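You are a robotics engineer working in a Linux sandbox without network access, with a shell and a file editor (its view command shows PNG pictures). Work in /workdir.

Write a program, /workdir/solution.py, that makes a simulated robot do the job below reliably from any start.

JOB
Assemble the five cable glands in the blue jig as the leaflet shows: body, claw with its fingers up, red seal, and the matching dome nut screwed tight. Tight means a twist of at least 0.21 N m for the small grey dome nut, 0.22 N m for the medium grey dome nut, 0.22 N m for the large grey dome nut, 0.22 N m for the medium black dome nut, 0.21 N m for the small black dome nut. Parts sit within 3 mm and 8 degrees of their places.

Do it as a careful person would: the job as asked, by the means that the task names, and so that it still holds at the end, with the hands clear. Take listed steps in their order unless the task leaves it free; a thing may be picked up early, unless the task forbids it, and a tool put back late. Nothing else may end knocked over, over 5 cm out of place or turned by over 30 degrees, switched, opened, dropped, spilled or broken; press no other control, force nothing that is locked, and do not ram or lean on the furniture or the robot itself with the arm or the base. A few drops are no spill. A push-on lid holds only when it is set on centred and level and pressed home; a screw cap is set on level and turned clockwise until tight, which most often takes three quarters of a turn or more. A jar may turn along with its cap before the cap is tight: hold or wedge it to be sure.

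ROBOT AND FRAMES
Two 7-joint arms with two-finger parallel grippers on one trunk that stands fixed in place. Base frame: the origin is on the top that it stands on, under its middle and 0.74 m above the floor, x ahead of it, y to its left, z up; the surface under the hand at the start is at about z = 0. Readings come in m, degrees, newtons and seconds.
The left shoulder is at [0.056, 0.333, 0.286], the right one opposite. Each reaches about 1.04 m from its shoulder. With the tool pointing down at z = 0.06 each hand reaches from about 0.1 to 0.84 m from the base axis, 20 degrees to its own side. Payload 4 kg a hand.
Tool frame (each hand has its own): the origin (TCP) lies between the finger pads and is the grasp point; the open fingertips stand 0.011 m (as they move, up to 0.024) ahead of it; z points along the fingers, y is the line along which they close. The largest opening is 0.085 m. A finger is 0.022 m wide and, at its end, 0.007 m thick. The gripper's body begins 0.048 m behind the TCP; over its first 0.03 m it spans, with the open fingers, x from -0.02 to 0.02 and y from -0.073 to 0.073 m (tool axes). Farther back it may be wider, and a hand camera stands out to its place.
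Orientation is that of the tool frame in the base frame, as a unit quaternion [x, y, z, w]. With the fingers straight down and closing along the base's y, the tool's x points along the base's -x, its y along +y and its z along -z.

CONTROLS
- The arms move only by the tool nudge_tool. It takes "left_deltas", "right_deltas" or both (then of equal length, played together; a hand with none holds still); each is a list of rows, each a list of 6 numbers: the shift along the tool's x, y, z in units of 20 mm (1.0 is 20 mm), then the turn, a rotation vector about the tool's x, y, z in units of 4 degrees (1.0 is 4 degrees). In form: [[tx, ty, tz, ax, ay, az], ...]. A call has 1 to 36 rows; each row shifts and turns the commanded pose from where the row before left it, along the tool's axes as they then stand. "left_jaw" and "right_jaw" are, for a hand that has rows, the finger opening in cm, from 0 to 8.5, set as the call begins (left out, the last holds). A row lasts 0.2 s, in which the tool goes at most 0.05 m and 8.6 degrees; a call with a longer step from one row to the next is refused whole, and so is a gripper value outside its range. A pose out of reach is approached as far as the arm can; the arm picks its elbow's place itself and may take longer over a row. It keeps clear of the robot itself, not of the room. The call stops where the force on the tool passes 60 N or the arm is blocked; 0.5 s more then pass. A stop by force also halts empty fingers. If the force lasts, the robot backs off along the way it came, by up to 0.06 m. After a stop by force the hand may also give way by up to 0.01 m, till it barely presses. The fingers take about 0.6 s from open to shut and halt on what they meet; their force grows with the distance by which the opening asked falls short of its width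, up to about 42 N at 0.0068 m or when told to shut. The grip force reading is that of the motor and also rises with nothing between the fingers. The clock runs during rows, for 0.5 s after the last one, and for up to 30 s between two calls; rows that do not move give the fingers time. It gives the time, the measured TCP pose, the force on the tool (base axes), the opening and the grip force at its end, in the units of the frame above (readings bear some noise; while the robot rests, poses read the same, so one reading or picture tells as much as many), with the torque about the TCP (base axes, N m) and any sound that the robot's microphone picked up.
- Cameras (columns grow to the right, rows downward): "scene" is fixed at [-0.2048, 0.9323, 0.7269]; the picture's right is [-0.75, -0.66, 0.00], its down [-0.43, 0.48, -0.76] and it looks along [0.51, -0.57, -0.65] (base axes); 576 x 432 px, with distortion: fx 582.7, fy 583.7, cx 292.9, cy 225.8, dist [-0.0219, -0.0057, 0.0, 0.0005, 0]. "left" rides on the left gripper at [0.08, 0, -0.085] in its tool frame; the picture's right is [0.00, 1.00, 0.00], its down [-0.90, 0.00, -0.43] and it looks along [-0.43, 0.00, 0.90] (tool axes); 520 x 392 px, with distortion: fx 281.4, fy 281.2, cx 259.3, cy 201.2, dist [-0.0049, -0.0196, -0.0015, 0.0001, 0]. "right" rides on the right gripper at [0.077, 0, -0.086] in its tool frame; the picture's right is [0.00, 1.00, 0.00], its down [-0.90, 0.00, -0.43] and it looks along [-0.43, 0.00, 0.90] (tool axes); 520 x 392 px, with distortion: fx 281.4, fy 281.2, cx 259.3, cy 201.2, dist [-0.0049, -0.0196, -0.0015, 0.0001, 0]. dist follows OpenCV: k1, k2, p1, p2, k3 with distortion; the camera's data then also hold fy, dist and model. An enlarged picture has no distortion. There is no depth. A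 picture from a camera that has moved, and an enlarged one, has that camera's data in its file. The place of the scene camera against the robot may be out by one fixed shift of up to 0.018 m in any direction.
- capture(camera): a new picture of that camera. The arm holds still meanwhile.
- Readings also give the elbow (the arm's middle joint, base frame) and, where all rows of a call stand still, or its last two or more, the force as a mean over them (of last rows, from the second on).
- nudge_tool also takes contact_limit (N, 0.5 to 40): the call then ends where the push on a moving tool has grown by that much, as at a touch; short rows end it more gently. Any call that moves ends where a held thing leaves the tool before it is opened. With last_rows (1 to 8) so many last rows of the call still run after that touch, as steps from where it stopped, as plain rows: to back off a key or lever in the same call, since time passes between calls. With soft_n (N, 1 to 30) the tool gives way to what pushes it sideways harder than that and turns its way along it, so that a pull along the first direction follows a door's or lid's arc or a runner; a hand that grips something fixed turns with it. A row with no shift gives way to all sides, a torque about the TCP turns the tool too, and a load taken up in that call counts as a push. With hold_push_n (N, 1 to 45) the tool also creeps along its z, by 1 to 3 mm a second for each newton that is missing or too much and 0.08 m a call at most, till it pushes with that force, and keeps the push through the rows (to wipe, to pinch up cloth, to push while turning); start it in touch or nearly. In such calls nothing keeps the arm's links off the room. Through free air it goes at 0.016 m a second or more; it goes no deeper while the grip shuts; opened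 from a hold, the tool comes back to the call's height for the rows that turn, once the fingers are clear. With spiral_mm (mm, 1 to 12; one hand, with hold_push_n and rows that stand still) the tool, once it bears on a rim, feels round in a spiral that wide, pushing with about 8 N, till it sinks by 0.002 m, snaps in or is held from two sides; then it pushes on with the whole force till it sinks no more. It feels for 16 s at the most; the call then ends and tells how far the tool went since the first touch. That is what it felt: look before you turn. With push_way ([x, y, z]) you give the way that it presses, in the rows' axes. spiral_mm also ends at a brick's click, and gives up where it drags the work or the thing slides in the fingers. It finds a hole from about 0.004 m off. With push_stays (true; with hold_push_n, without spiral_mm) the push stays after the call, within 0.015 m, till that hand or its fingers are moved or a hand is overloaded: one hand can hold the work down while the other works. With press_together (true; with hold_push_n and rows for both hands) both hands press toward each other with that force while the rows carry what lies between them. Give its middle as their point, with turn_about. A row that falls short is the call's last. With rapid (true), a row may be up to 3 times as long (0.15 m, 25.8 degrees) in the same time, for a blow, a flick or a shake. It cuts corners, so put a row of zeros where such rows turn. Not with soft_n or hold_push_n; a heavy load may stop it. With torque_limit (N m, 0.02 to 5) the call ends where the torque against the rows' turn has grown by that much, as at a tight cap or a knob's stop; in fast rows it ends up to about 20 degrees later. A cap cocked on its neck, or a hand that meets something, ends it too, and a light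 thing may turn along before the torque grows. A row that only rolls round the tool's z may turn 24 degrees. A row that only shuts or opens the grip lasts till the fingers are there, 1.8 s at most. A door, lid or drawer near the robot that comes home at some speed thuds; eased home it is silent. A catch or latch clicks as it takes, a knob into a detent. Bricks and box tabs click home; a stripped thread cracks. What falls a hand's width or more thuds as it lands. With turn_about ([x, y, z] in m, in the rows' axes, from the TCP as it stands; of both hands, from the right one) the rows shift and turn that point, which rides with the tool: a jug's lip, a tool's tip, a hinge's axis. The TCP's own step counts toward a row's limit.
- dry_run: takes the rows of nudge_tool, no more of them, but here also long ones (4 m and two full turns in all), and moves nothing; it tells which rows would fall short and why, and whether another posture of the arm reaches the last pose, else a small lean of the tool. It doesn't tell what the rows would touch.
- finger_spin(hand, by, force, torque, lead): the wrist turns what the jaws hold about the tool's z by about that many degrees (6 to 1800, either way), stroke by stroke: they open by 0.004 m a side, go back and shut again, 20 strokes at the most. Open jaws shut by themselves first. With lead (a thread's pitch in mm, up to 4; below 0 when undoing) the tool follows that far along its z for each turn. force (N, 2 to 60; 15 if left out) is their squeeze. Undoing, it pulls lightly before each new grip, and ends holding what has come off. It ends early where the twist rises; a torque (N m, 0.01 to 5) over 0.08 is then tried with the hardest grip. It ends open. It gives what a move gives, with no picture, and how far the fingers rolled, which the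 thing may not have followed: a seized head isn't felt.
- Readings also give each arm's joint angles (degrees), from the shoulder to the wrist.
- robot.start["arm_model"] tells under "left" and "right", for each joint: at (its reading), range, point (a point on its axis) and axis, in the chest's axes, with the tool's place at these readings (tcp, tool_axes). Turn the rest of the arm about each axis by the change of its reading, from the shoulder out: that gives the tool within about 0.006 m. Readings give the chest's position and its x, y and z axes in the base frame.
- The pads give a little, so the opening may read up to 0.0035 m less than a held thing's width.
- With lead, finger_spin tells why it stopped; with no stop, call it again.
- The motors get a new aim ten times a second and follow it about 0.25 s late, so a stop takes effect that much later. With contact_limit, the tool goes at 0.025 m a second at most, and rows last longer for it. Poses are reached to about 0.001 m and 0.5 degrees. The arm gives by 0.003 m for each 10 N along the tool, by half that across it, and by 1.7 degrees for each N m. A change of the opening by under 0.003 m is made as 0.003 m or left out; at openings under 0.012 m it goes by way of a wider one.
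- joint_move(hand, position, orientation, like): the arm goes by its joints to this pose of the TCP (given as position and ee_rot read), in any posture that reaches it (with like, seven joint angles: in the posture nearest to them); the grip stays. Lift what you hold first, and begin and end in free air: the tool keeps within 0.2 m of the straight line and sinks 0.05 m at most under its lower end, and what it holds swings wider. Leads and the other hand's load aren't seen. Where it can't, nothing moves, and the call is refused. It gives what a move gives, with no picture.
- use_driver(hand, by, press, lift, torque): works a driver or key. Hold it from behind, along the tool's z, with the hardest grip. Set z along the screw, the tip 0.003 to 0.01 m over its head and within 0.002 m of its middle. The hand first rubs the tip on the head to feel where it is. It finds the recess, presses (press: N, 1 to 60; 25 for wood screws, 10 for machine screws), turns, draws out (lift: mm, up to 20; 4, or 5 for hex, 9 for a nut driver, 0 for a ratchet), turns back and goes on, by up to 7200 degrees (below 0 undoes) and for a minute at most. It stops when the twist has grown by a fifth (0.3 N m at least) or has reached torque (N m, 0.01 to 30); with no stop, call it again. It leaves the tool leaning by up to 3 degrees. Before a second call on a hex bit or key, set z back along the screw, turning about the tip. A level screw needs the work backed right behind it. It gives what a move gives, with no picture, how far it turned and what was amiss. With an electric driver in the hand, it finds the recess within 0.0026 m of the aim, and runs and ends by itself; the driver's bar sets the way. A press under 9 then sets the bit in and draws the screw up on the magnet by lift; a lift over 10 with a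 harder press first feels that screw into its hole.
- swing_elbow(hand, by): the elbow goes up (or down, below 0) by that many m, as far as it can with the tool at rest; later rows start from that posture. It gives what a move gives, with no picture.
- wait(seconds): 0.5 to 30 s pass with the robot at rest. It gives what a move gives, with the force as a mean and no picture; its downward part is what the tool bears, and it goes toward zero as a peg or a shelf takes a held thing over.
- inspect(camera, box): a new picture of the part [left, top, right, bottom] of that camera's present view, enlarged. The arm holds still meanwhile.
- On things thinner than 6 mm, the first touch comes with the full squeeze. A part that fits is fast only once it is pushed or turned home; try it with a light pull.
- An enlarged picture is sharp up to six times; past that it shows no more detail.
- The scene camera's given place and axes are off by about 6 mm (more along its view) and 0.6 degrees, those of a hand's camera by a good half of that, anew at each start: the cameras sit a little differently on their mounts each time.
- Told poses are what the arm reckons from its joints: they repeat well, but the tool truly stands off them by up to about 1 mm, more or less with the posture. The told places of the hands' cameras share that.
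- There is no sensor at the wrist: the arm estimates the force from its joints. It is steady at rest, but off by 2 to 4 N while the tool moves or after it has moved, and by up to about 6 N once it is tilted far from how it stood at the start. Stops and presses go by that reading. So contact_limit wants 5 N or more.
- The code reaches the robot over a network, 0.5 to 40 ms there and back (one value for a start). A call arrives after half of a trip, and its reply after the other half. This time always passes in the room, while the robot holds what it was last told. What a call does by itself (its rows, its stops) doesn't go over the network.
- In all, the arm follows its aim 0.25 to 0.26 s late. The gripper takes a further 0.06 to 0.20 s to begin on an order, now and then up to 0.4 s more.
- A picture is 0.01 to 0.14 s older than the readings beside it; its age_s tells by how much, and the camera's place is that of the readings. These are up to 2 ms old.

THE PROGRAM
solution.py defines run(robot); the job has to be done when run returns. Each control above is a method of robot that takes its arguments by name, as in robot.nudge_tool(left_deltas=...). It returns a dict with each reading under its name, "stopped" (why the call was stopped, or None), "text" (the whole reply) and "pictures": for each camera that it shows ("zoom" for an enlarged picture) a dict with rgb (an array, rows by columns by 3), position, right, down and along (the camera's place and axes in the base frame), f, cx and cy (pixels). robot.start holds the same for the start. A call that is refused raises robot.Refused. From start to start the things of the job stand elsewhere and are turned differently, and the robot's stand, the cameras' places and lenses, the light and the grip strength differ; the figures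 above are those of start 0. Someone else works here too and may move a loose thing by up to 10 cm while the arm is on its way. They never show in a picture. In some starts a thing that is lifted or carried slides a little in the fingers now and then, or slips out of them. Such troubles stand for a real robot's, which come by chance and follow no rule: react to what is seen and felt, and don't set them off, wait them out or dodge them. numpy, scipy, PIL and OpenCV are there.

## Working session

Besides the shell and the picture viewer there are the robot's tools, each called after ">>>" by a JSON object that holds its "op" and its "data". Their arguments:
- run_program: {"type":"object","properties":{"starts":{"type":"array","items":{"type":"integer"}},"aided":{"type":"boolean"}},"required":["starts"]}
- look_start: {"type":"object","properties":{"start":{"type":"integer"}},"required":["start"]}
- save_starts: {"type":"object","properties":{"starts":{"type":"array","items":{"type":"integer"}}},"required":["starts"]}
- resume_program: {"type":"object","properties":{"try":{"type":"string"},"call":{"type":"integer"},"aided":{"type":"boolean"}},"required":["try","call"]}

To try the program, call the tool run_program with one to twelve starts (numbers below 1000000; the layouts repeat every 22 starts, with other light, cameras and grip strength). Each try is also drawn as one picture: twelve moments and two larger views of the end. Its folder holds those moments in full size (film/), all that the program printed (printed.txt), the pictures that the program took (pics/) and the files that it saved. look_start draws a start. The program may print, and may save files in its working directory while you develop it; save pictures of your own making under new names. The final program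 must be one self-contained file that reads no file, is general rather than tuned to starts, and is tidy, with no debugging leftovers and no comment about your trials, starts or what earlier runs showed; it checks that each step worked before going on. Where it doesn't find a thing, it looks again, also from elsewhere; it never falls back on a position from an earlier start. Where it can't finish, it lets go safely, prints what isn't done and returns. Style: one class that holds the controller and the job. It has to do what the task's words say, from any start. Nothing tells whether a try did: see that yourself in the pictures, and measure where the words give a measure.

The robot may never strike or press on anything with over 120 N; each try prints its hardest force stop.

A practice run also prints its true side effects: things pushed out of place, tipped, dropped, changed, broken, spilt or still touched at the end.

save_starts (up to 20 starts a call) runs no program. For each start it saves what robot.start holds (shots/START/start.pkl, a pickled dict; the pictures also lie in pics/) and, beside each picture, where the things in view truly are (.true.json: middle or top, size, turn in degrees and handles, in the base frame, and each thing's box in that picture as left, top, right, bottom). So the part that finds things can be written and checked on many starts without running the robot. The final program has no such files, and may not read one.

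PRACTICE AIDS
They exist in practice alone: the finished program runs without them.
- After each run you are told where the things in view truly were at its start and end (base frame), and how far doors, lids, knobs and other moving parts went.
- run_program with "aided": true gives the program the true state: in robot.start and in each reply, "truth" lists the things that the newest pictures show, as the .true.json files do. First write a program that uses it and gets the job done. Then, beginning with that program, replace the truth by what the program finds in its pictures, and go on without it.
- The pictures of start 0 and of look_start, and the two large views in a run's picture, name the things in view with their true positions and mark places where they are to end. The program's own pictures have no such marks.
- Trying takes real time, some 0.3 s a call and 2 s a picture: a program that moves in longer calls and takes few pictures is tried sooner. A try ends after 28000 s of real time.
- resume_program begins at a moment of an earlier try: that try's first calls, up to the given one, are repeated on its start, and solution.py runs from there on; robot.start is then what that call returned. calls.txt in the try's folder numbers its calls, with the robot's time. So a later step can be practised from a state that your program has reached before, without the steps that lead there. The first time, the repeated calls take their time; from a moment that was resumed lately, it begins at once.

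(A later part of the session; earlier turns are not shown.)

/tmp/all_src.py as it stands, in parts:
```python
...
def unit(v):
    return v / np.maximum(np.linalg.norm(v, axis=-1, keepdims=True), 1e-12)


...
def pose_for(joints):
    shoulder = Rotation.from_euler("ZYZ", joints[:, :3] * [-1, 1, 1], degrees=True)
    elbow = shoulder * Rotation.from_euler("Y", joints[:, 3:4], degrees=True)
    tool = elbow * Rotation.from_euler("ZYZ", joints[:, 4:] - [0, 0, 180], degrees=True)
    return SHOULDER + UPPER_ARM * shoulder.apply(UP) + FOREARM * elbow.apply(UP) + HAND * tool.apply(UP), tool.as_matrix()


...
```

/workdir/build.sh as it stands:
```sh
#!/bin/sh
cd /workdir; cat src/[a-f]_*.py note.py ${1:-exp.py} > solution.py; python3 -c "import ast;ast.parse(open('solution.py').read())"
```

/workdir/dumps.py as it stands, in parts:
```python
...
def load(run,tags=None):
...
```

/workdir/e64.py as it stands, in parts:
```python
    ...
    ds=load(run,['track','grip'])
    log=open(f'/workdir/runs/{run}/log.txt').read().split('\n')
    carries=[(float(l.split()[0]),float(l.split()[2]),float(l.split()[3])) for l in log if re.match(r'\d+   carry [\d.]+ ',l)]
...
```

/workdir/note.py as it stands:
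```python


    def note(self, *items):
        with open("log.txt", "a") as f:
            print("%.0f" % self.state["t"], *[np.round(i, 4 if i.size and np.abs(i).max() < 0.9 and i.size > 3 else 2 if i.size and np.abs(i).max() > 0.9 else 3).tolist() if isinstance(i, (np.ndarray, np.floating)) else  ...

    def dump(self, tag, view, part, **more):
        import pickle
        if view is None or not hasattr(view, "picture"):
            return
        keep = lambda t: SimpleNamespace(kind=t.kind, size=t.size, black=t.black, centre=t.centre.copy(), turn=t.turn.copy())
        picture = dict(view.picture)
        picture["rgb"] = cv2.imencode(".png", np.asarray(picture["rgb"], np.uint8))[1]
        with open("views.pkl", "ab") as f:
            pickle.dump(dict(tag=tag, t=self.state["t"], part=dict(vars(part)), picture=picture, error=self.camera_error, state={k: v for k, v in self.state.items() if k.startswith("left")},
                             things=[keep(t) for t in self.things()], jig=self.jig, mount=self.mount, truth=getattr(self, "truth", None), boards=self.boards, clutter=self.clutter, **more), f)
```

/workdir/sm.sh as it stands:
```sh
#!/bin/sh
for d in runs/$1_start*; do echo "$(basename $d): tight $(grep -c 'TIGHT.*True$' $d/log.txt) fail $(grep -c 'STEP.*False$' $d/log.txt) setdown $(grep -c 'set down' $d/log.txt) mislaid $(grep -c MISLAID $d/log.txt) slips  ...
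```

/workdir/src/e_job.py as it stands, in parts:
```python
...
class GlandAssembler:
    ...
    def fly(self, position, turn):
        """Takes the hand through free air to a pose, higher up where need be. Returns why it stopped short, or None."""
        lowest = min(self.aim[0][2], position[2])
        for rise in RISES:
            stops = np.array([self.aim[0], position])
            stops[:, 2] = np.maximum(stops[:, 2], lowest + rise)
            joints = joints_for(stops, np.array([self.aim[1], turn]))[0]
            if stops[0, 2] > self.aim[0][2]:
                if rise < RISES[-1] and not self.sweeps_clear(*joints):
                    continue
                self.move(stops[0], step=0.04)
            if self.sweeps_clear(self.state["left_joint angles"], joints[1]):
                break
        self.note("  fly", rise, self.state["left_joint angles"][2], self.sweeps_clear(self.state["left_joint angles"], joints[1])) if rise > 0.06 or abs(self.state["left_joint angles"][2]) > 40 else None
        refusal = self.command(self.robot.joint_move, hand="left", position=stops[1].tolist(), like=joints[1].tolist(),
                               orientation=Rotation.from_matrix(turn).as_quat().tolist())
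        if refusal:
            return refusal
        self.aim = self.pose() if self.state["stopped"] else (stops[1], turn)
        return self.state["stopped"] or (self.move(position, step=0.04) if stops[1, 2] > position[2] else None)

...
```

>>> {"op": "run_program", "data": {"starts": [1003,1012,1021,1006,1001,1004,1007,1010], "aided": true}}

```text
start 1003: the program ran to its end; ended at 1557 s after 663 calls; force stops 0; side effects: cg claw4 on the floor; picture: runs/035_start1003/film.png
truly, at the start (base frame, m): small grey gland body middle [0.311, 0.233, 0.015], turned -30.0 degrees; small claw middle [0.208, 0.682, 0.009], turned -83.0 degrees; small seal middle [0.077, 0.255, 0.008], turned -78.0 degrees; medium grey gland body middle [0.297, 0.665, 0.015], turned 3.0 degrees; medium claw middle [0.374, 0.686, 0.009], turned -173.0 degrees; medium seal middle [0.09, 0.539, 0.008], turned -37.0 degrees; large grey gland body middle [0.333, 0.433, 0.015], turned -89.0 degrees; large claw middle [0.035, 0.711, 0.009], turned -87.0 degrees; large seal middle [0.184, 0.239, 0.008], turned 33.0 degrees; medium black gland body middle [0.334, 0.529, 0.015], turned -91.0 degrees; medium claw middle [0.12, 0.625, 0.009], turned -71.0 degrees; medium seal middle [0.085, 0.407, 0.008], turned 173.0 degrees; small black gland body middle [0.374, 0.24, 0.015], turned -94.0 degrees; small claw middle [-0.013, 0.44, 0.009], turned 79.0 degrees; small seal middle [0.096, 0.13, 0.008], turned 46.0 degrees; small grey dome nut middle [0.341, 0.595, 0.012], turned 101.0 degrees
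truly, at the end (base frame, m): small grey gland body middle [0.242, 0.599, 0.021], turned 30.0 degrees; small seal middle [0.077, 0.255, 0.008], turned -78.0 degrees; medium grey gland body middle [0.242, 0.522, 0.021], turned -30.0 degrees; medium claw middle [0.242, 0.522, 0.035], turned 120.0 degrees; large grey gland body middle [0.243, 0.445, 0.021], turned -30.0 degrees; large claw middle [0.243, 0.445, 0.035], turned 104.0 degrees; large seal middle [0.243, 0.445, 0.04], turned -64.0 degrees; medium black gland body middle [0.242, 0.368, 0.021], turned -29.0 degrees; small black gland body middle [0.242, 0.291, 0.021], turned -150.0 degrees; small claw middle [-0.013, 0.44, 0.009], turned 79.0 degrees; small seal middle [0.096, 0.13, 0.008], turned 46.0 degrees; small grey dome nut middle [0.341, 0.595, 0.012], turned 102.0 degrees; medium grey dome nut middle [0.397, 0.347, 0.012], turned 127.0 degrees; large grey dome nut middle [0.163, 0.545, 0.012], turned -177.0 degrees; medium black dome nut middle [0.322, 0.342, 0.012], turned -30.0 degrees; small black dome nut middle [0.367, 0.165, 0.012], turned -112.0 degrees
Not done: the small grey gland lacks its claw, seal, nut; the medium grey gland lacks its nut; the large grey gland lacks its nut; the medium black gland lacks its claw, seal, nut; the small black gland lacks its claw, seal, nut.

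start 1012: the program ran to its end; ended at 1626 s after 604 calls; force stops 0; side effects: none; picture: runs/035_start1012/film.png
truly, at the start (base frame, m): small grey gland body middle [0.185, 0.403, 0.015], turned 48.0 degrees; small claw middle [0.1, 0.531, 0.009], turned -14.0 degrees; medium grey gland body middle [0.169, 0.605, 0.015], turned -150.0 degrees; medium claw middle [0.456, 0.448, 0.009], turned 67.0 degrees; medium seal middle [0.114, 0.261, 0.008], turned 128.0 degrees; large grey gland body middle [0.386, 0.438, 0.015], turned -180.0 degrees; large claw middle [0.376, 0.592, 0.009], turned 58.0 degrees; large seal middle [0.175, 0.47, 0.008], turned -10.0 degrees; medium black gland body middle [0.08, 0.443, 0.015], turned -177.0 degrees; medium claw middle [0.391, 0.68, 0.009], turned -180.0 degrees; medium seal middle [0.29, 0.676, 0.008], turned 175.0 degrees; small black gland body middle [0.356, 0.16, 0.015], turned 173.0 degrees; small claw middle [0.473, 0.585, 0.009], turned 82.0 degrees; small seal middle [0.399, 0.256, 0.008], turned 162.0 degrees; small grey dome nut middle [0.423, 0.501, 0.012], turned -88.0 degrees; medium grey dome nut middle [0.458, 0.252, 0.012], turned -168.0 degrees
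truly, at the end (base frame, m): small grey gland body middle [0.185, 0.403, 0.015], turned 48.0 degrees; small claw middle [0.1, 0.531, 0.009], turned -14.0 degrees; small seal middle [0.131, 0.148, 0.008], turned -72.0 degrees; medium grey gland body middle [0.292, 0.472, 0.021], turned 149.0 degrees; medium claw middle [0.453, 0.468, 0.009], turned 89.0 degrees; medium seal middle [0.114, 0.261, 0.008], turned 128.0 degrees; large grey gland body middle [0.292, 0.395, 0.021], turned 30.0 degrees; large claw middle [0.376, 0.592, 0.009], turned 58.0 degrees; large seal middle [0.175, 0.47, 0.008], turned -10.0 degrees; medium black gland body middle [0.281, 0.102, 0.017], turned -113.0 degrees; medium claw middle [0.391, 0.68, 0.009], turned -180.0 degrees; medium seal middle [0.29, 0.676, 0.008], turned 175.0 degrees; small black gland body middle [0.356, 0.16, 0.015], turned 173.0 degrees; small claw middle [0.473, 0.585, 0.009], turned 82.0 degrees; small seal middle [0.399, 0.256, 0.008], turned 162.0 degrees; small grey dome nut middle [0.421, 0.504, 0.012], turned -87.0 degrees
Not done: the small grey gland lacks its body, claw, seal, nut; the medium grey gland lacks its claw, seal, nut; the large grey gland lacks its claw, seal, nut; the medium black gland lacks its body, claw, seal, nut; the small black gland lacks its body, claw, seal, nut.

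start 1021: the program ran to its end; ended at 1607 s after 702 calls; force stops 0; side effects: cg body1 on the floor; picture: runs/035_start1021/film.png
truly, at the start (base frame, m): small grey gland body middle [0.37, 0.178, 0.015], turned -10.0 degrees; small claw middle [0.264, 0.693, 0.009], turned 143.0 degrees; small seal middle [0.144, 0.57, 0.008], turned 103.0 degrees; medium grey gland body middle [0.434, 0.551, 0.015], turned -133.0 degrees; medium claw middle [0.166, 0.467, 0.009], turned 176.0 degrees; large grey gland body middle [0.388, 0.395, 0.015], turned -65.0 degrees; large claw middle [0.211, 0.639, 0.009], turned -89.0 degrees; large seal middle [0.052, 0.12, 0.008], turned -120.0 degrees; medium black gland body middle [0.32, 0.635, 0.015], turned -108.0 degrees; medium claw middle [0.404, 0.646, 0.009], turned 86.0 degrees; medium seal middle [0.187, 0.405, 0.008], turned -91.0 degrees; small black gland body middle [0.438, 0.475, 0.015], turned 97.0 degrees; small claw middle [0.218, 0.518, 0.009], turned -73.0 degrees; small seal middle [0.158, 0.308, 0.008], turned -36.0 degrees; small grey dome nut middle [0.485, 0.644, 0.012], turned 179.0 degrees; medium grey dome nut middle [0.356, 0.481, 0.012], turned -12.0 degrees
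truly, at the end (base frame, m): small grey gland body middle [0.291, 1.102, -0.724], turned 160.0 degrees; small claw middle [0.264, 0.693, 0.009], turned 143.0 degrees; small seal middle [0.163, 0.546, 0.008], turned 94.0 degrees; medium grey gland body middle [0.292, 0.472, 0.021], turned 29.0 degrees; medium claw middle [0.166, 0.467, 0.009], turned 176.0 degrees; medium seal middle [0.109, 0.262, 0.008], turned -177.0 degrees; large grey gland body middle [0.292, 0.395, 0.021], turned -30.0 degrees; large claw middle [0.218, 0.595, 0.009], turned -147.0 degrees; large seal middle [0.048, 0.116, 0.008], turned -117.0 degrees; medium black gland body middle [0.292, 0.318, 0.021], turned 151.0 degrees; medium claw middle [0.404, 0.646, 0.009], turned 86.0 degrees; medium seal middle [0.187, 0.405, 0.008], turned -91.0 degrees; small black gland body middle [0.292, 0.241, 0.021], turned -150.0 degrees; small claw middle [0.342, 0.125, 0.009], turned -133.0 degrees; small seal middle [0.158, 0.308, 0.008], turned -36.0 degrees; small grey dome nut middle [0.485, 0.644, 0.012], turned 179.0 degrees
Not done: the small grey gland lacks its body, claw, seal, nut; the medium grey gland lacks its claw, seal, nut; the large grey gland lacks its claw, seal, nut; the medium black gland lacks its claw, seal, nut; the small black gland lacks its claw, seal, nut.

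start 1006: the program ran to its end; ended at 1507 s after 849 calls; force stops 0; side effects: none; picture: runs/035_start1006/film.png
truly, at the start (base frame, m): small grey gland body middle [0.525, -0.01, 0.015], turned -26.0 degrees; small seal middle [0.05, 0.238, 0.008], turned -38.0 degrees; medium grey gland body middle [0.493, 0.547, 0.015], turned -78.0 degrees; medium claw middle [0.241, 0.567, 0.009], turned 122.0 degrees; medium seal middle [0.151, 0.26, 0.008], turned -61.0 degrees; large grey gland body middle [0.172, 0.474, 0.015], turned -54.0 degrees; large claw middle [0.167, 0.381, 0.009], turned -51.0 degrees; large seal middle [0.09, 0.166, 0.008], turned 147.0 degrees; medium black gland body middle [0.392, 0.492, 0.015], turned -122.0 degrees; medium claw middle [0.38, 0.219, 0.009], turned -30.0 degrees; medium seal middle [0.139, 0.317, 0.008], turned -119.0 degrees; small black gland body middle [0.431, 0.031, 0.015], turned 48.0 degrees; small claw middle [0.205, 0.317, 0.009], turned -39.0 degrees; small seal middle [0.121, 0.079, 0.008], turned -8.0 degrees; small grey dome nut middle [0.325, 0.501, 0.012], turned 92.0 degrees; medium grey dome nut middle [0.436, 0.111, 0.012], turned -60.0 degrees
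truly, at the end (base frame, m): small grey gland body middle [0.292, 0.45, 0.021], turned -90.0 degrees; small claw middle [0.293, 0.45, 0.035], turned 90.0 degrees; small seal middle [0.294, 0.141, 0.04], turned 106.0 degrees; medium grey gland body middle [0.292, 0.372, 0.021], turned 90.0 degrees; medium claw middle [0.291, 0.219, 0.035], turned 49.0 degrees; medium seal middle [0.291, 0.219, 0.04], turned -139.0 degrees; large grey gland body middle [0.292, 0.296, 0.021], turned 90.0 degrees; large claw middle [0.293, 0.295, 0.035], turned -28.0 degrees; large seal middle [0.293, 0.295, 0.04], turned -133.0 degrees; medium black gland body middle [0.292, 0.218, 0.021], turned 150.0 degrees; medium claw middle [0.293, 0.371, 0.035], turned -62.0 degrees; medium seal middle [0.293, 0.37, 0.04], turned 160.0 degrees; small black gland body middle [0.292, 0.141, 0.021], turned 30.0 degrees; small claw middle [0.293, 0.141, 0.035], turned -142.0 degrees; small seal middle [0.292, 0.449, 0.04], turned -140.0 degrees; small grey dome nut middle [0.319, 0.51, 0.012], turned 98.0 degrees
Not done: the small grey gland lacks its nut; the medium grey gland is not screwed tight; the medium black gland lacks its nut; the small black gland lacks its nut.

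start 1001: the program ran to its end; ended at 1512 s after 721 calls; force stops 0; side effects: none; picture: runs/035_start1001/film.png
truly, at the start (base frame, m): small grey gland body middle [0.369, 0.407, 0.015], turned 59.0 degrees; small claw middle [0.244, 0.58, 0.009], turned -31.0 degrees; medium grey gland body middle [0.468, 0.555, 0.015], turned -60.0 degrees; medium claw middle [0.153, 0.259, 0.009], turned -58.0 degrees; medium seal middle [0.432, 0.057, 0.008], turned 147.0 degrees; large grey gland body middle [0.432, 0.253, 0.015], turned -79.0 degrees; large claw middle [0.168, 0.492, 0.009], turned -162.0 degrees; large seal middle [0.203, 0.09, 0.008], turned -69.0 degrees; medium claw middle [0.166, 0.378, 0.009], turned -160.0 degrees; medium seal middle [0.136, 0.111, 0.008], turned 23.0 degrees; small black gland body middle [0.55, 0.029, 0.015], turned 154.0 degrees; small claw middle [0.42, 0.411, 0.009], turned 94.0 degrees; small seal middle [0.199, 0.142, 0.008], turned -96.0 degrees; small grey dome nut middle [0.375, 0.484, 0.012], turned 110.0 degrees; medium grey dome nut middle [0.42, -0.029, 0.012], turned 71.0 degrees; large grey dome nut middle [0.422, 0.13, 0.012], turned -5.0 degrees
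truly, at the end (base frame, m): small grey gland body middle [0.292, 0.449, 0.021], turned 151.0 degrees; small claw middle [0.244, 0.58, 0.009], turned -31.0 degrees; small seal middle [0.069, 0.043, 0.008], turned 12.0 degrees; medium grey gland body middle [0.292, 0.372, 0.021], turned -150.0 degrees; medium claw middle [0.292, 0.371, 0.035], turned 9.0 degrees; medium seal middle [0.292, 0.217, 0.04], turned 43.0 degrees; large grey gland body middle [0.292, 0.295, 0.021], turned 31.0 degrees; large claw middle [0.291, 0.295, 0.035], turned -79.0 degrees; large seal middle [0.292, 0.295, 0.04], turned -151.0 degrees; medium black gland body middle [0.292, 0.218, 0.021], turned -28.0 degrees; medium claw middle [0.291, 0.218, 0.035], turned 134.0 degrees; medium seal middle [0.292, 0.371, 0.04], turned 99.0 degrees; small black gland body middle [0.292, 0.141, 0.021], turned -90.0 degrees; small claw middle [0.222, 0.534, 0.009], turned 157.0 degrees; small seal middle [0.199, 0.142, 0.008], turned -96.0 degrees; small grey dome nut middle [0.375, 0.484, 0.012], turned 110.0 degrees
Not done: the small grey gland lacks its claw, seal, nut; the medium grey gland lacks its nut; the large grey gland lacks its nut; the medium black gland lacks its nut; the small black gland lacks its claw, seal, nut.

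start 1004: the program ran to its end; ended at 1754 s after 570 calls; force stops 0; side effects: none; picture: runs/035_start1004/film.png
truly, at the start (base frame, m): small grey gland body middle [0.371, 0.53, 0.015], turned -104.0 degrees; small claw middle [0.309, 0.787, 0.009], turned -134.0 degrees; small seal middle [0.103, 0.407, 0.008], turned 74.0 degrees; medium grey gland body middle [0.221, 0.74, 0.015], turned -130.0 degrees; medium claw middle [0.367, 0.299, 0.009], turned 101.0 degrees; medium seal middle [0.199, 0.528, 0.008], turned -82.0 degrees; large grey gland body middle [0.406, 0.661, 0.015], turned 91.0 degrees; large claw middle [0.015, 0.658, 0.009], turned -114.0 degrees; large seal middle [0.232, 0.269, 0.008], turned 100.0 degrees; medium black gland body middle [0.202, 0.604, 0.015], turned -11.0 degrees; medium claw middle [0.134, 0.524, 0.009], turned 158.0 degrees; medium seal middle [0.383, 0.394, 0.008], turned 15.0 degrees; small black gland body middle [0.152, 0.316, 0.015], turned -138.0 degrees; small claw middle [0.122, 0.623, 0.009], turned -39.0 degrees; small seal middle [0.191, 0.463, 0.008], turned -139.0 degrees; small grey dome nut middle [0.34, 0.735, 0.012], turned 100.0 degrees
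truly, at the end (base frame, m): small grey gland body middle [0.292, 0.649, 0.021], turned -90.0 degrees; small claw middle [0.309, 0.787, 0.009], turned -134.0 degrees; small seal middle [0.103, 0.407, 0.008], turned 74.0 degrees; medium grey gland body middle [0.292, 0.572, 0.021], turned -150.0 degrees; medium claw middle [0.367, 0.299, 0.009], turned 101.0 degrees; medium seal middle [0.199, 0.528, 0.008], turned -82.0 degrees; large grey gland body middle [0.292, 0.495, 0.021], turned 90.0 degrees; large claw middle [0.111, 0.615, 0.018], turned 164.0 degrees; large seal middle [0.232, 0.269, 0.008], turned 100.0 degrees; medium black gland body middle [0.292, 0.418, 0.021], turned -30.0 degrees; medium claw middle [0.134, 0.524, 0.009], turned 158.0 degrees; medium seal middle [0.383, 0.394, 0.008], turned 15.0 degrees; small black gland body middle [0.292, 0.341, 0.021], turned -151.0 degrees; small claw middle [0.11, 0.629, 0.009], turned -48.0 degrees; small seal middle [0.191, 0.463, 0.008], turned -139.0 degrees; small grey dome nut middle [0.34, 0.735, 0.012], turned 100.0 degrees
Not done: the small grey gland lacks its claw, seal, nut; the medium grey gland lacks its claw, seal, nut; the large grey gland lacks its claw, seal, nut; the medium black gland lacks its claw, seal, nut; the small black gland lacks its claw, seal, nut.

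start 1007: the program ran to its end; ended at 1695 s after 753 calls; force stops 0; side effects: none; picture: runs/035_start1007/film.png
truly, at the start (base frame, m): small grey gland body middle [0.377, 0.271, 0.015], turned -90.0 degrees; small claw middle [0.108, 0.729, 0.009], turned 5.0 degrees; small seal middle [0.177, 0.527, 0.008], turned 156.0 degrees; medium grey gland body middle [0.217, 0.689, 0.015], turned -48.0 degrees; medium claw middle [0.105, 0.662, 0.009], turned -92.0 degrees; medium seal middle [0.128, 0.525, 0.008], turned -35.0 degrees; large grey gland body middle [0.357, 0.476, 0.015], turned 92.0 degrees; large claw middle [0.292, 0.748, 0.009], turned 143.0 degrees; medium black gland body middle [0.43, 0.569, 0.015], turned -65.0 degrees; medium claw middle [0.134, 0.4, 0.009], turned -71.0 degrees; medium seal middle [0.176, 0.451, 0.008], turned -178.0 degrees; small black gland body middle [0.2, 0.358, 0.015], turned -120.0 degrees; small claw middle [0.445, 0.761, 0.009], turned 95.0 degrees; small seal middle [0.198, 0.266, 0.008], turned 124.0 degrees; small grey dome nut middle [0.362, 0.731, 0.012], turned -90.0 degrees; medium grey dome nut middle [0.376, 0.378, 0.012], turned -139.0 degrees
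truly, at the end (base frame, m): small grey gland body middle [0.292, 0.649, 0.021], turned -30.0 degrees; small claw middle [0.402, 0.585, 0.009], turned -47.0 degrees; small seal middle [0.401, 0.585, 0.014], turned 47.0 degrees; medium grey gland body middle [0.292, 0.572, 0.021], turned 150.0 degrees; medium claw middle [0.292, 0.572, 0.035], turned -108.0 degrees; medium seal middle [0.292, 0.572, 0.04], turned -63.0 degrees; large grey gland body middle [0.291, 0.495, 0.021], turned 90.0 degrees; large claw middle [0.299, 0.746, 0.009], turned 150.0 degrees; large seal middle [0.1, 0.245, 0.008], turned 39.0 degrees; medium black gland body middle [0.293, 0.418, 0.021], turned -90.0 degrees; medium claw middle [0.292, 0.418, 0.035], turned -75.0 degrees; medium seal middle [0.292, 0.417, 0.04], turned -117.0 degrees; small black gland body middle [0.299, 0.747, 0.025], turned -77.0 degrees; small claw middle [0.445, 0.761, 0.009], turned 95.0 degrees; small seal middle [0.198, 0.266, 0.008], turned 124.0 degrees; small grey dome nut middle [0.362, 0.731, 0.012], turned -90.0 degrees
Not done: the small grey gland lacks its seal, nut; the medium grey gland lacks its nut; the large grey gland lacks its claw, seal, nut; the medium black gland lacks its nut; the small black gland lacks its body, claw, seal, nut.

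start 1010: the program ran to its end; ended at 1800 s after 610 calls; force stops 0; side effects: none; picture: runs/035_start1010/film.png
truly, at the start (base frame, m): small grey gland body middle [0.376, 0.405, 0.015], turned 78.0 degrees; small claw middle [0.105, 0.702, 0.009], turned -155.0 degrees; small seal middle [0.367, 0.301, 0.008], turned 138.0 degrees; medium grey gland body middle [0.402, 0.644, 0.015], turned -2.0 degrees; medium claw middle [0.135, 0.587, 0.009], turned -84.0 degrees; medium seal middle [0.417, 0.276, 0.008], turned -107.0 degrees; large grey gland body middle [0.128, 0.517, 0.015], turned -74.0 degrees; large claw middle [0.054, 0.56, 0.009], turned 179.0 degrees; large seal middle [0.142, 0.284, 0.008], turned -115.0 degrees; medium black gland body middle [0.198, 0.615, 0.015], turned -86.0 degrees; medium claw middle [0.197, 0.359, 0.009], turned 122.0 degrees; medium seal middle [0.205, 0.551, 0.008], turned -172.0 degrees; small black gland body middle [0.402, 0.54, 0.015], turned -167.0 degrees; small claw middle [0.21, 0.436, 0.009], turned -16.0 degrees; small seal middle [0.161, 0.412, 0.008], turned 142.0 degrees; small grey dome nut middle [0.393, 0.74, 0.012], turned 94.0 degrees
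truly, at the end (base frame, m): small grey gland body middle [0.376, 0.405, 0.015], turned 78.0 degrees; small claw middle [0.109, 0.698, 0.009], turned -156.0 degrees; small seal middle [0.367, 0.301, 0.008], turned 138.0 degrees; medium grey gland body middle [0.292, 0.572, 0.021], turned 30.0 degrees; medium claw middle [0.135, 0.587, 0.009], turned -84.0 degrees; medium seal middle [0.417, 0.276, 0.008], turned -107.0 degrees; large grey gland body middle [0.292, 0.495, 0.021], turned -90.0 degrees; large claw middle [0.054, 0.56, 0.009], turned 179.0 degrees; large seal middle [0.142, 0.284, 0.008], turned -115.0 degrees; medium black gland body middle [0.569, 0.157, 0.015], turned -82.0 degrees; medium claw middle [0.197, 0.359, 0.009], turned 122.0 degrees; small black gland body middle [0.402, 0.54, 0.015], turned -167.0 degrees; small claw middle [0.21, 0.436, 0.009], turned -16.0 degrees; small seal middle [0.161, 0.412, 0.008], turned 142.0 degrees; small grey dome nut middle [0.393, 0.74, 0.012], turned 94.0 degrees; medium grey dome nut middle [0.445, 0.369, 0.012], turned 95.0 degrees
Not done: the small grey gland lacks its body, claw, seal, nut; the medium grey gland lacks its claw, seal, nut; the large grey gland lacks its claw, seal, nut; the medium black gland lacks its body, claw, seal, nut; the small black gland lacks its body, claw, seal, nut.
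```

```bash
cd /workdir; ./build.sh; ./sm.sh 035; for s in 1010; do grep -v -E "^left|close|track|   carry [0-9]" runs/035_start$s/log.txt | awk '$1>=150' | cut -c1-150 | head -90; done
```

```text
035_start1001: tight 0 fail 17 setdown 17 mislaid 20 slips 0 rescue 7 t 1505
035_start1003: tight 0 fail 9 setdown 17 mislaid 19 slips 2 rescue 9 t 1551
035_start1004: tight 0 fail 8 setdown 9 mislaid 10 slips 0 rescue 26 t 1744
035_start1006: tight 1 fail 17 setdown 25 mislaid 20 slips 0 rescue 8 t 1505
035_start1007: tight 0 fail 9 setdown 24 mislaid 24 slips 1 rescue 16 t 1694
035_start1010: tight 0 fail 7 setdown 13 mislaid 12 slips 4 rescue 37 t 1791
035_start1012: tight 0 fail 7 setdown 31 mislaid 18 slips 2 rescue 33 t 1617
035_start1021: tight 0 fail 7 setdown 36 mislaid 12 slips 0 rescue 20 t 1604
157   pinned [0.289, 0.486, 0.015] tilt 23 0.76 low 7.8
157   rescue ('3.72', np.float64(0.0465), 0.066, 11, [-0.005, -0.004, 0.039])
177   lower left -0.0 [0.452, -0.324] [-1.1, -0.3, 0.8] None
179   grip 2.3 40.1 0.47 [0.41, 1.55]
180   set down [0.192, 0.729, 0.039] tilt 0 lean 11 1.0
186   lower left 3.4 [-0.079, 0.025] [0.8, -2.7, 7.6] None
189   MISLAID body 2 [0.192, 0.734, 0.003] None
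200   pinned [0.193, 0.734, 0.001] tilt 0 0.82 low 0.5
200 RECOVERED body 2 [0.193, 0.734, 0.0]
212 look body 2 [0.193, 0.734] body2:0.84 slant 1
212   refine body 0.88 [0.079, -0.329] off [-0.433, 0.589, -0.113]
212   plan ('0.13', 0.014, np.True_, 0)
216   hover 0.78 [0.108, 0.326] off [-0.083, 0.174, -0.496]
219   lower left -0.5 [-0.224, 0.285] [1.1, 1.0, 0.3] None
220   grip 0.0 30.9 0.75 [-0.001, 0.215]
224   aside 11
224   refine pocket 0.81 [0.218, -0.027] off [0.101, 0.368, 0.727]
227   lower left -0.8 [0.287, 0.072] [0.3, 1.2, 0.3] None
229   seated body 2 0.78 [-0.141, 0.374] tilt 0.8 0.79
229 STEP body 2 False True
231 look body 1 [0.402, 0.645] body1:0.87 slant 1
231   refine body 0.89 [-0.263, 0.164] off [0.828, 0.256, 0.347]
231   plan ('0.24', 0.014, np.True_, 0)
234   hover 0.78 [0.489, 0.423] off [0.062, 0.521, 0.438]
237   lower left -1.1 [0.013, 0.112] [0.4, -0.2, 1.4] None
239   grip -1.0 23.8 0.68 [0.471, 0.322]
242   aside 6
242   refine pocket 0.91 [0.191, -0.076] off [-0.848, 0.082, 0.57]
246   lower left -0.9 [0.091, -0.113] [0.1, -1.0, -1.4] None
248   seated body 1 0.79 [-0.139, -0.028] tilt 0.3 0.79
248 STEP body 1 False True
250 look body 1 [0.197, 0.614] seal1:0.89 body1b:0.80 slant 11
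250   refine body 0.80 [-0.1, 0.224] off [-0.356, 0.293, -0.057]
250   plan ('0.55', 0.014, np.True_, -12)
254   hover 0.76 [-0.453, 0.178] off [-0.412, 0.735, 0.382]
257   lower left 0.7 [0.212, -0.303] [-1.2, 1.6, -1.1] None
259   grip -0.6 23.6 0.71 [0.508, 0.337]
263 DROP body 1 True [0.256, 0.494]
263   MISLAID body 1 [0.256, 0.494, 0.061] None
263 STEP body 1 True False
290 examine body 1 [0.292, 0.474, 0.0] [([0.177, 0.517, 0.025], 159, 0.61), ([0.175, 0.517, -0.005], 3, 0.54), ([0.176, 0.518, 0.028], 171, 0.52)]
316   pinned [0.182, 0.516, 0.032] tilt 180 0.67 low 1.8
316   rescue ('15.02', 0.042, 0.056, 130, [-0.01, 0.0, 0.008])
341   lower left -0.4 [-0.24, -1.26] [0.4, 2.1, -0.7] None
342   grip -0.1 31.1 0.43 [-1.74, 0.64]
343   set down [0.176, 0.741, 0.027] tilt -55 lean 75 1.7
343   carry by joints None
343   REFUSED it found no way there; nothing moved {'hand': 'left', 'position': [0.17582916764536058, 0.7413533455144338, 0.09492329754749153], 'like'
343   set down [0.179, 0.687, 0.027] tilt -55 lean 75 2.5
343   carry by joints None
343   REFUSED it found no way there; nothing moved {'hand': 'left', 'position': [0.17905350921976157, 0.686629637781648, 0.09492329754749153], 'like':
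343   set down [0.239, 0.747, 0.027] tilt -55 lean 75 3.1
343   carry by joints None
343   REFUSED it found no way there; nothing moved {'hand': 'left', 'position': [0.2391323887223398, 0.7465506544428718, 0.09492329754749153], 'like':
343   set down [0.056, 0.742, 0.027] tilt -55 lean 75 3.2
343   carry by joints None
343   REFUSED it found no way there; nothing moved {'hand': 'left', 'position': [0.05582927148155834, 0.741511208355788, 0.09492329754749153], 'like':
343   set down [0.058, 0.664, 0.027] tilt -55 lean 75 3.4
343   carry by joints None
343   REFUSED it found no way there; nothing moved {'hand': 'left', 'position': [0.05822962896481217, 0.6637594541925316, 0.09492329754749153], 'like'
343   set down [0.389, 0.626, 0.029] tilt -60 lean 70 2.5
343   carry by joints None
347   REFUSED it found no way there; nothing moved {'hand': 'left', 'position': [0.3892790539026908, 0.6260977914655368, 0.10384227710336792], 'like':
349   lower left 45.1 [0.038, 0.449] [-0.7, 0.0, 3.0] stopped in row 3 (left hand): the force on the tool changed by as much as was asked; the command
352   MISLAID body 1 [0.188, 0.568, 0.047] None
363   pinned [0.178, 0.581, 0.035] tilt 146 0.69 low 0.7
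363   rescue ('23.19', 0.042, 0.063, 164, [-0.001, -0.0, 0.012])
382   lower left -0.5 [-0.026, -0.238] [0.1, -0.1, 2.2] None
383   grip -2.8 19.0 0.20 [-2.27, 0.46]
384   set down [0.112, 0.662, 0.026] tilt -89 lean 75 3.4
384   carry by joints None
384   REFUSED it found no way there; nothing moved {'hand': 'left', 'position': [0.11231172152795793, 0.6620946764601128, 0.09422791791501517], 'like'
384   set down [0.42, 0.697, 0.028] tilt -94 lean 70 3.1
384   carry by joints None
384   REFUSED it found no way there; nothing moved {'hand': 'left', 'position': [0.41974181806120303, 0.6970871911223385, 0.09642172003290748], 'like'
384   set down [0.427, 0.169, 0.028] tilt -94 lean 70 3.3
384   carry by joints None
386   fly 0.1 2.3 True
388   STOP stopped (left hand): the held thing left the tool; the commanded pose is now the measured one [-0.5, 1.4, -0.3] [0.175, 0.593, 0.174]
388   MISLAID body 1 [0.181, 0.583, 0.167] stopped (left hand): the held thing left the tool; the commanded pose is now the measured one
401   pinned [0.241, 0.576, 0.04] tilt 72 0.42 low 19.9
415 examine body 1 [0.082, 0.475, 0.0] [([0.222, 0.432, 0.042], 72, 0.38), ([0.251, 0.487, 0.017], 109, 0.35), ([0.234, 0.421, 0.01], 70, 0.33)]
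424 examine body 1 [0.292, 0.474, 0.0] [([0.294, 0.495, 0.038], 5, 0.5), ([0.235, 0.576, 0.067], 157, 0.49), ([0.202, 0.575, -0.02], 33, 0.48)]
510 examine body 1 [0.082, 0.705, 0.0] [([0.108, 0.738, 0.025], 104, 0.72), ([0.107, 0.74, 0.039], 102, 0.67), ([0.223, 0.568, -0.031], 32, 0.56)]
531   pinned [0.109, 0.738, 0.025] tilt 105 0.70 low 0.8
531   rescue ('7.32', 0.042, 0.063, 95, [-0.013, 0.0, 0.015])
561   lower left 0.5 [0.159, -0.019] [1.5, 0.8, 0.9] None
562   grip 6.4 40.9 0.60 [0.692, 0.195]
564   set down [0.145, 0.495, 0.022] tilt -20 lean 75 5.4
564   carry by joints None
```

```bash
cd /workdir && grep -c "carry by joints" runs/035_start*/log.txt | tr '\n' ' '; echo; grep -c REFUSED runs/035_start*/log.txt| tr '\n' ' '; echo; grep -h REFUSED runs/035_start*/log.txt | sed 's/.*REFUSED//; s/{.*//' | sort | uniq -c; grep -c REFUSED runs/03[1-4]_start*/log.txt | grep -v ":0"; cat > e66.py <<'E'
from dumps import *
import glob,re,ast
for run in sorted(os.path.basename(p) for p in glob.glob('/workdir/runs/035_start*')):
    ds=load(run,['track','grip'])
    L=open(f'/workdir/runs/{run}/log.txt').read().split('\n')
    for i,l in enumerate(L):
        if 'carry by joints' not in l: continue
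        t=float(l.split()[0]); a=[d for d in ds if d.t<=t+0.6][-1]
        j0=np.array(a.state['left_joint angles'])
        nxt=[x for x in L[i+1:i+3] if 'REFUSED' in x and (x is L[i+1] or 'fly' in L[i+1])]
        if nxt:
            arg=ast.literal_eval(nxt[0][nxt[0].index('{'):]); j1=np.array(arg['like']); ok=False
        else:
            b=[d for d in ds if d.t>t+0.6][0]
            if b.tag!='track': continue
            j1=np.array(b.state['left_joint angles']); ok=True
        P,R=pose_for(np.linspace(j0,j1,25)); u=unit(P[-1]-P[0]); off=np.linalg.norm(np.cross(P-P[0],u),axis=1).max(); off2=np.linalg.norm(P-np.linspace(P[0],P[-1],25),axis=1).max()
        print('OK ' if ok else 'REF',run[9:],round(t),j0.round().astype(int).tolist(),j1.round().astype(int).tolist(),'off %.2f %.2f sink %.3f'%(off,off2,min(P[0,2],P[-1,2])-P[:,2].min()))
E
python3 e66.py > /tmp/o.txt; grep OK /tmp/o.txt | head -32; grep REF /tmp/o.txt | awk 'NR%3==0' | head -28
```

```text
runs/035_start1001/log.txt:12 runs/035_start1003/log.txt:14 runs/035_start1004/log.txt:7 runs/035_start1006/log.txt:18 runs/035_start1007/log.txt:11 runs/035_start1010/log.txt:11 runs/035_start1012/log.txt:22 runs/035_start1021/log.txt:21 
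runs/035_start1001/log.txt:4 runs/035_start1003/log.txt:9 runs/035_start1004/log.txt:6 runs/035_start1006/log.txt:12 runs/035_start1007/log.txt:6 runs/035_start1010/log.txt:8 runs/035_start1012/log.txt:21 runs/035_start1021/log.txt:17 
     83  it found no way there; nothing moved 
OK  1001 169 [-28, 36, 0, 116, -38, 60, -27] [40, 63, 1, 92, 36, 85, -164] off 0.10 0.10 sink 0.007
OK  1001 330 [38, 45, 3, 143, 95, 38, -12] [-59, 70, -3, 70, -37, 98, 152] off 0.15 0.15 sink 0.017
OK  1001 342 [-59, 70, -3, 70, -37, 98, 152] [-57, 64, -2, 74, -36, 92, 152] off 0.00 0.00 sink 0.000
OK  1001 481 [15, 52, 0, 99, 31, 63, 23] [-59, 68, -3, 72, -36, 95, 153] off 0.07 0.08 sink 0.019
OK  1001 803 [48, 46, 4, 141, 28, 32, -1] [-64, 76, -10, 64, -34, 102, 149] off 0.10 0.14 sink 0.034
OK  1001 1042 [27, 37, -1, 105, 27, 61, 33] [-58, 63, -3, 76, -35, 90, 152] off 0.04 0.05 sink 0.020
OK  1001 1344 [-24, 26, 1, 128, -15, 33, -39] [65, 69, -1, 66, 48, 94, -145] off 0.06 0.08 sink 0.029
OK  1001 1471 [-38, 39, -2, 119, -30, 34, -37] [-123, 62, 3, 141, -65, 60, -157] off 0.05 0.06 sink 0.012
OK  1003 305 [2, 28, -1, 122, 10, 60, 8] [-83, 73, -6, 67, -34, 100, 152] off 0.07 0.08 sink 0.000
OK  1003 591 [40, 50, 0, 106, 26, 61, 16] [-71, 61, -2, 95, -44, 80, 161] off 0.06 0.07 sink 0.010
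OK  1003 850 [-25, 47, 2, 124, 12, 49, 5] [-126, 67, -5, 81, -31, 94, 158] off 0.05 0.08 sink 0.003
OK  1003 862 [-126, 67, -5, 81, -31, 94, 158] [-129, 68, -5, 77, -29, 98, 158] off 0.00 0.00 sink 0.000
OK  1003 1075 [-64, 15, 7, 137, -23, 32, -62] [-52, 63, 4, 81, 28, 93, -158] off 0.02 0.04 sink 0.006
OK  1004 405 [29, 55, 0, 102, 15, 72, 8] [-102, 73, -6, 65, -35, 101, 151] off 0.09 0.12 sink 0.012
OK  1006 284 [-20, 41, 0, 90, 8, 78, 12] [154, 67, 26, 140, 39, 36, -175] off 0.08 0.11 sink 0.044
OK  1006 344 [38, 38, -2, 75, -5, 118, -8] [153, 63, 27, 142, 41, 34, -175] off 0.02 0.09 sink 0.004
OK  1006 909 [-6, 37, 0, 120, 2, 33, 5] [66, 69, 2, 66, 46, 93, -144] off 0.05 0.07 sink 0.009
OK  1006 1271 [36, 59, 0, 69, 4, 92, 5] [-63, 68, -6, 79, -34, 94, 155] off 0.04 0.04 sink 0.017
OK  1006 1318 [-17, 37, 1, 120, 24, 24, 75] [-59, 61, -3, 85, -34, 87, 156] off 0.07 0.08 sink 0.020
OK  1006 1434 [-92, 34, 1, 129, -24, 66, -9] [154, 67, 24, 138, 37, 44, -175] off 0.07 0.11 sink 0.015
OK  1007 259 [-28, 52, 1, 88, 24, 62, 34] [-66, 72, 0, 63, -47, 95, 144] off 0.06 0.08 sink 0.030
OK  1007 465 [4, 46, 6, 121, 64, 40, 21] [-63, 76, -6, 56, -35, 106, 148] off 0.10 0.12 sink 0.043
OK  1007 519 [-4, 46, 3, 128, 95, 37, 10] [-70, 65, -2, 83, -44, 86, 155] off 0.21 0.21 sink 0.026
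OK  1007 1341 [-54, 33, 6, 135, 25, 4, 126] [-92, 71, -1, 69, -45, 98, 150] off 0.07 0.10 sink 0.044
OK  1007 1351 [-92, 73, -1, 68, -44, 97, 151] [-98, 71, -2, 68, -40, 101, 152] off 0.00 0.00 sink 0.000
OK  1010 564 [-83, 33, -2, 126, 16, 11, 154] [-158, 72, -19, 134, -30, 46, 176] off 0.13 0.15 sink 0.070
OK  1010 571 [-158, 72, -19, 134, -30, 46, 176] [-160, 76, -26, 137, -28, 36, 171] off 0.00 0.00 sink 0.000
OK  1012 372 [-14, 39, 0, 95, 1, 86, 2] [162, 40, 17, 145, 50, 65, -176] off 0.04 0.04 sink 0.010
OK  1021 125 [-1, 40, -1, 99, 10, 70, 12] [157, 73, 26, 138, 34, 38, -174] off 0.06 0.09 sink 0.053
OK  1021 283 [-61, 62, 0, 68, -35, 89, -35] [172, 68, 28, 139, 41, 35, -175] off 0.17 0.23 sink 0.112
OK  1021 413 [-68, 61, -37, 50, 3, 118, -39] [-43, 65, -3, 81, -33, 91, 158] off 0.01 0.02 sink 0.000
OK  1021 708 [-22, 17, 3, 132, -20, 58, -19] [60, 71, 3, 65, 36, 99, -151] off 0.08 0.10 sink 0.000
REF 1001 1041 [27, 37, -1, 105, 27, 61, 33] [42, 59, 0, 81, 32, 92, -156] off 0.01 0.01 sink 0.003
REF 1003 983 [-91, 38, -2, 132, -68, 42, -15] [-81, 65, 0, 80, -53, 90, 151] off 0.01 0.04 sink 0.000
REF 1003 983 [-91, 38, -2, 132, -68, 42, -15] [-71, 68, 0, 71, -46, 98, 150] off 0.03 0.05 sink 0.000
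REF 1003 1075 [-64, 15, 7, 137, -23, 32, -62] [-47, 59, 0, 84, -29, 96, 161] off 0.02 0.02 sink 0.008
REF 1004 628 [-122, 37, 2, 138, -64, 43, -7] [-134, 67, 0, 140, -76, 66, -153] off 0.02 0.02 sink 0.002
REF 1004 628 [-122, 37, 2, 138, -64, 43, -7] [-101, 69, 0, 79, -38, 101, 160] off 0.02 0.04 sink 0.000
REF 1006 282 [-20, 43, 0, 91, 8, 75, 12] [-136, 65, 0, 139, -51, 59, -161] off 0.06 0.11 sink 0.042
REF 1006 342 [39, 57, -1, 97, -4, 77, -4] [145, 14, 0, 141, 51, 85, -160] off 0.06 0.06 sink 0.000
REF 1006 344 [38, 38, -2, 75, -5, 118, -8] [9, 55, 0, 141, -77, 60, -163] off 0.04 0.05 sink 0.000
REF 1006 1434 [-92, 34, 1, 129, -24, 66, -9] [-60, 67, 0, 78, -40, 103, 157] off 0.04 0.04 sink 0.000
REF 1007 166 [-110, 49, 2, 97, -34, 78, -22] [-108, 67, 0, 84, -50, 93, 158] off 0.00 0.00 sink 0.000
REF 1007 166 [-110, 49, 2, 97, -34, 78, -22] [-92, 70, 0, 67, -28, 109, 160] off 0.01 0.01 sink 0.000
REF 1010 343 [-73, 53, 0, 93, -9, 82, -6] [-101, 68, 0, 79, -38, 101, 160] off 0.01 0.02 sink 0.000
REF 1010 343 [-73, 53, 0, 93, -9, 82, -6] [-148, 64, 0, 136, -78, 70, -160] off 0.03 0.08 sink 0.001
REF 1010 384 [-100, 50, 2, 101, -26, 77, -15] [-71, 75, 0, 53, -48, 106, 142] off 0.04 0.04 sink 0.003
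REF 1012 372 [-14, 39, 0, 95, 1, 86, 2] [-159, 65, 0, 138, -68, 65, -158] off 0.04 0.06 sink 0.000
REF 1012 530 [-50, 45, 1, 106, -45, 57, -32] [-78, 71, 0, 71, -42, 104, 155] off 0.02 0.03 sink 0.000
REF 1012 531 [-49, 37, 2, 105, -43, 64, -38] [-45, 65, 0, 80, -33, 99, 161] off 0.01 0.01 sink 0.000
REF 1012 578 [-56, 54, -2, 102, -48, 63, -25] [78, 54, 0, 141, 88, 69, 163] off 0.24 0.24 sink 0.017
REF 1012 781 [-23, 53, 0, 111, -3, 66, -1] [-139, 56, 0, 141, -68, 62, -163] off 0.05 0.09 sink 0.000
REF 1012 782 [-23, 46, 0, 101, -2, 83, -1] [-78, 60, 0, 135, -107, 74, -165] off 0.14 0.18 sink 0.000
REF 1012 849 [-20, 78, -65, 90, 21, 81, 113] [130, 21, 0, 140, 29, 91, -171] off 0.12 0.12 sink 0.007
REF 1021 408 [-56, 67, 0, 56, -15, 105, -17] [-78, 68, 0, 72, -40, 100, 154] off 0.01 0.01 sink 0.002
REF 1021 412 [-66, 60, -32, 50, 0, 118, -36] [136, 14, 0, 137, 41, 91, -161] off 0.15 0.20 sink 0.003
REF 1021 704 [-23, 24, 2, 135, -23, 49, -15] [52, 64, 0, 79, 45, 96, -153] off 0.06 0.10 sink 0.015
REF 1021 818 [-52, 46, 1, 92, 6, 81, 7] [-130, 64, 0, 139, -77, 68, -158] off 0.10 0.12 sink 0.019
REF 1021 818 [-52, 46, 1, 92, 6, 81, 7] [-47, 59, 0, 93, -49, 88, 158] off 0.03 0.03 sink 0.010
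```

```bash
cd /workdir && diff -r src_032 src; cat build.sh; cat final.py; wc -l src/*
```

```text
diff -r src_032/a_head.py src/a_head.py
58a59,60
> RISES = (0, 0.03, 0.06, 0.1, 0.15, 0.22)
> STEEP = 57
diff -r src_032/e_job.py src/e_job.py
108a109,113
>     def sweeps_clear(self, start, end):
>         """Whether the hand keeps off everything while the joints turn from one posture to another."""
>         gaps = self.clearance(*pose_for(np.linspace(start, end, 25)), self.hull())
>         return gaps.min() > min(0.015, gaps[0] - 0.004, gaps[-1] - 0.004)
> 
111,114c116,117
<         hull = self.hull()
<         share = np.linspace(0, 1, 25)[:, None]
<         for rise in (0, 0.03, 0.06, 0.1, 0.15, 0.22):
<             level = min(self.aim[0][2], position[2]) + rise
---
>         lowest = min(self.aim[0][2], position[2])
>         for rise in RISES:
116c119
<             stops[:, 2] = np.maximum(stops[:, 2], level)
---
>             stops[:, 2] = np.maximum(stops[:, 2], lowest + rise)
118,120c121,125
<             start = joints[0] if rise else np.array(self.state["left_joint angles"])
<             ends = self.clearance(stops, np.array([self.aim[1], turn]), hull).min()
<             if self.clearance(*pose_for(start + (joints[1] - start) * share), hull).min() > min(0.015, ends - 0.004):
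---
>             if stops[0, 2] > self.aim[0][2]:
>                 if rise < RISES[-1] and not self.sweeps_clear(*joints):
>                     continue
>                 self.move(stops[0], step=0.04)
>             if self.sweeps_clear(self.state["left_joint angles"], joints[1]):
122,123c127
<         if rise:
<             self.move(stops[0], step=0.04)
---
>         self.note("  fly", rise, self.state["left_joint angles"][2], self.sweeps_clear(self.state["left_joint angles"], joints[1])) if rise > 0.06 or abs(self.state["left_joint angles"][2]) > 40 else None
diff -r src_032/f_job.py src/f_job.py
299c299,300
<             cost = self.strain(poses, part.width + 0.01) + np.repeat(effort[choice], len(turns))
---
>             cost = self.strain(poses, part.width + 0.01, rises=(0, 0.02, self.carry_height() + 0.02))
>             cost += np.repeat(effort[choice], len(turns))
301c302
<                 if np.isfinite(cost[i]) and self.route(poses[i][0] + self.carry_height() * UP, poses[i][1]) is not None:
---
>                 if np.isfinite(cost[i]) and (abs(lean) > STEEP or self.route(poses[i][0] + self.carry_height() * UP, poses[i][1])):
429,434c430,439
<         """Takes the held part to a pose. Returns why it stopped short, or None."""
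<         way = self.route(position, turn)
<         if way is None:
<             self.note("  carry by joints")
<             return self.rise() or self.fly(position + 0.06 * UP, turn) or self.move(position)
<         return self.follow(way)
---
>         """Takes the held part to a pose. Returns why it stopped short, or None.
> 
>         With the tool leaning far, rows would let the elbow swing down toward the table, so the arm goes by its joints.
>         """
>         way = 180 - min(tilt_of(turn), tilt_of(self.aim[1])) < STEEP and self.route(position, turn)
>         trouble = self.follow(way) if way else None
>         if not way or "out of reach" in (trouble or ""):
>             self.note("  carry by joints", trouble)
>             return self.fly(position + 0.02 * UP, turn) or self.move(position)
>         return trouble
455c460,463
<             if attempt < 3 and (trouble or slide > 0.002):
---
>             if trouble:
>                 self.clutter.append((position[:2], 0.02, 0.0))
>                 position = self.aim[0] * [1, 1, 0]
>             if trouble and attempt < 5 or slide > 0.002 and attempt < 3:
#!/bin/sh
cd /workdir; cat src/[a-f]_*.py note.py ${1:-exp.py} > solution.py; python3 -c "import ast;ast.parse(open('solution.py').read())"
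"""Builds the stripped solution.py."""
import glob, re, ast
lines = "".join(open(f).read() for f in sorted(glob.glob("/workdir/src/[a-f]_*.py"))).split("\n")
kept = [l for l in lines if not re.match(r"\s*self\.(note|dump)\(", l) and not l.rstrip().endswith("# DEV")]
text = "\n".join(kept).rstrip("\n") + "\n\n\ndef run(robot):\n    GlandAssembler(robot).assemble()\n"
ast.parse(text)
open("/workdir/solution.py", "w").write(text)
   69 src/a_head.py
  345 src/b_vis.py
  274 src/c_find.py
  150 src/d_arm.py
  261 src/e_job.py
  715 src/f_job.py
 1814 total
```

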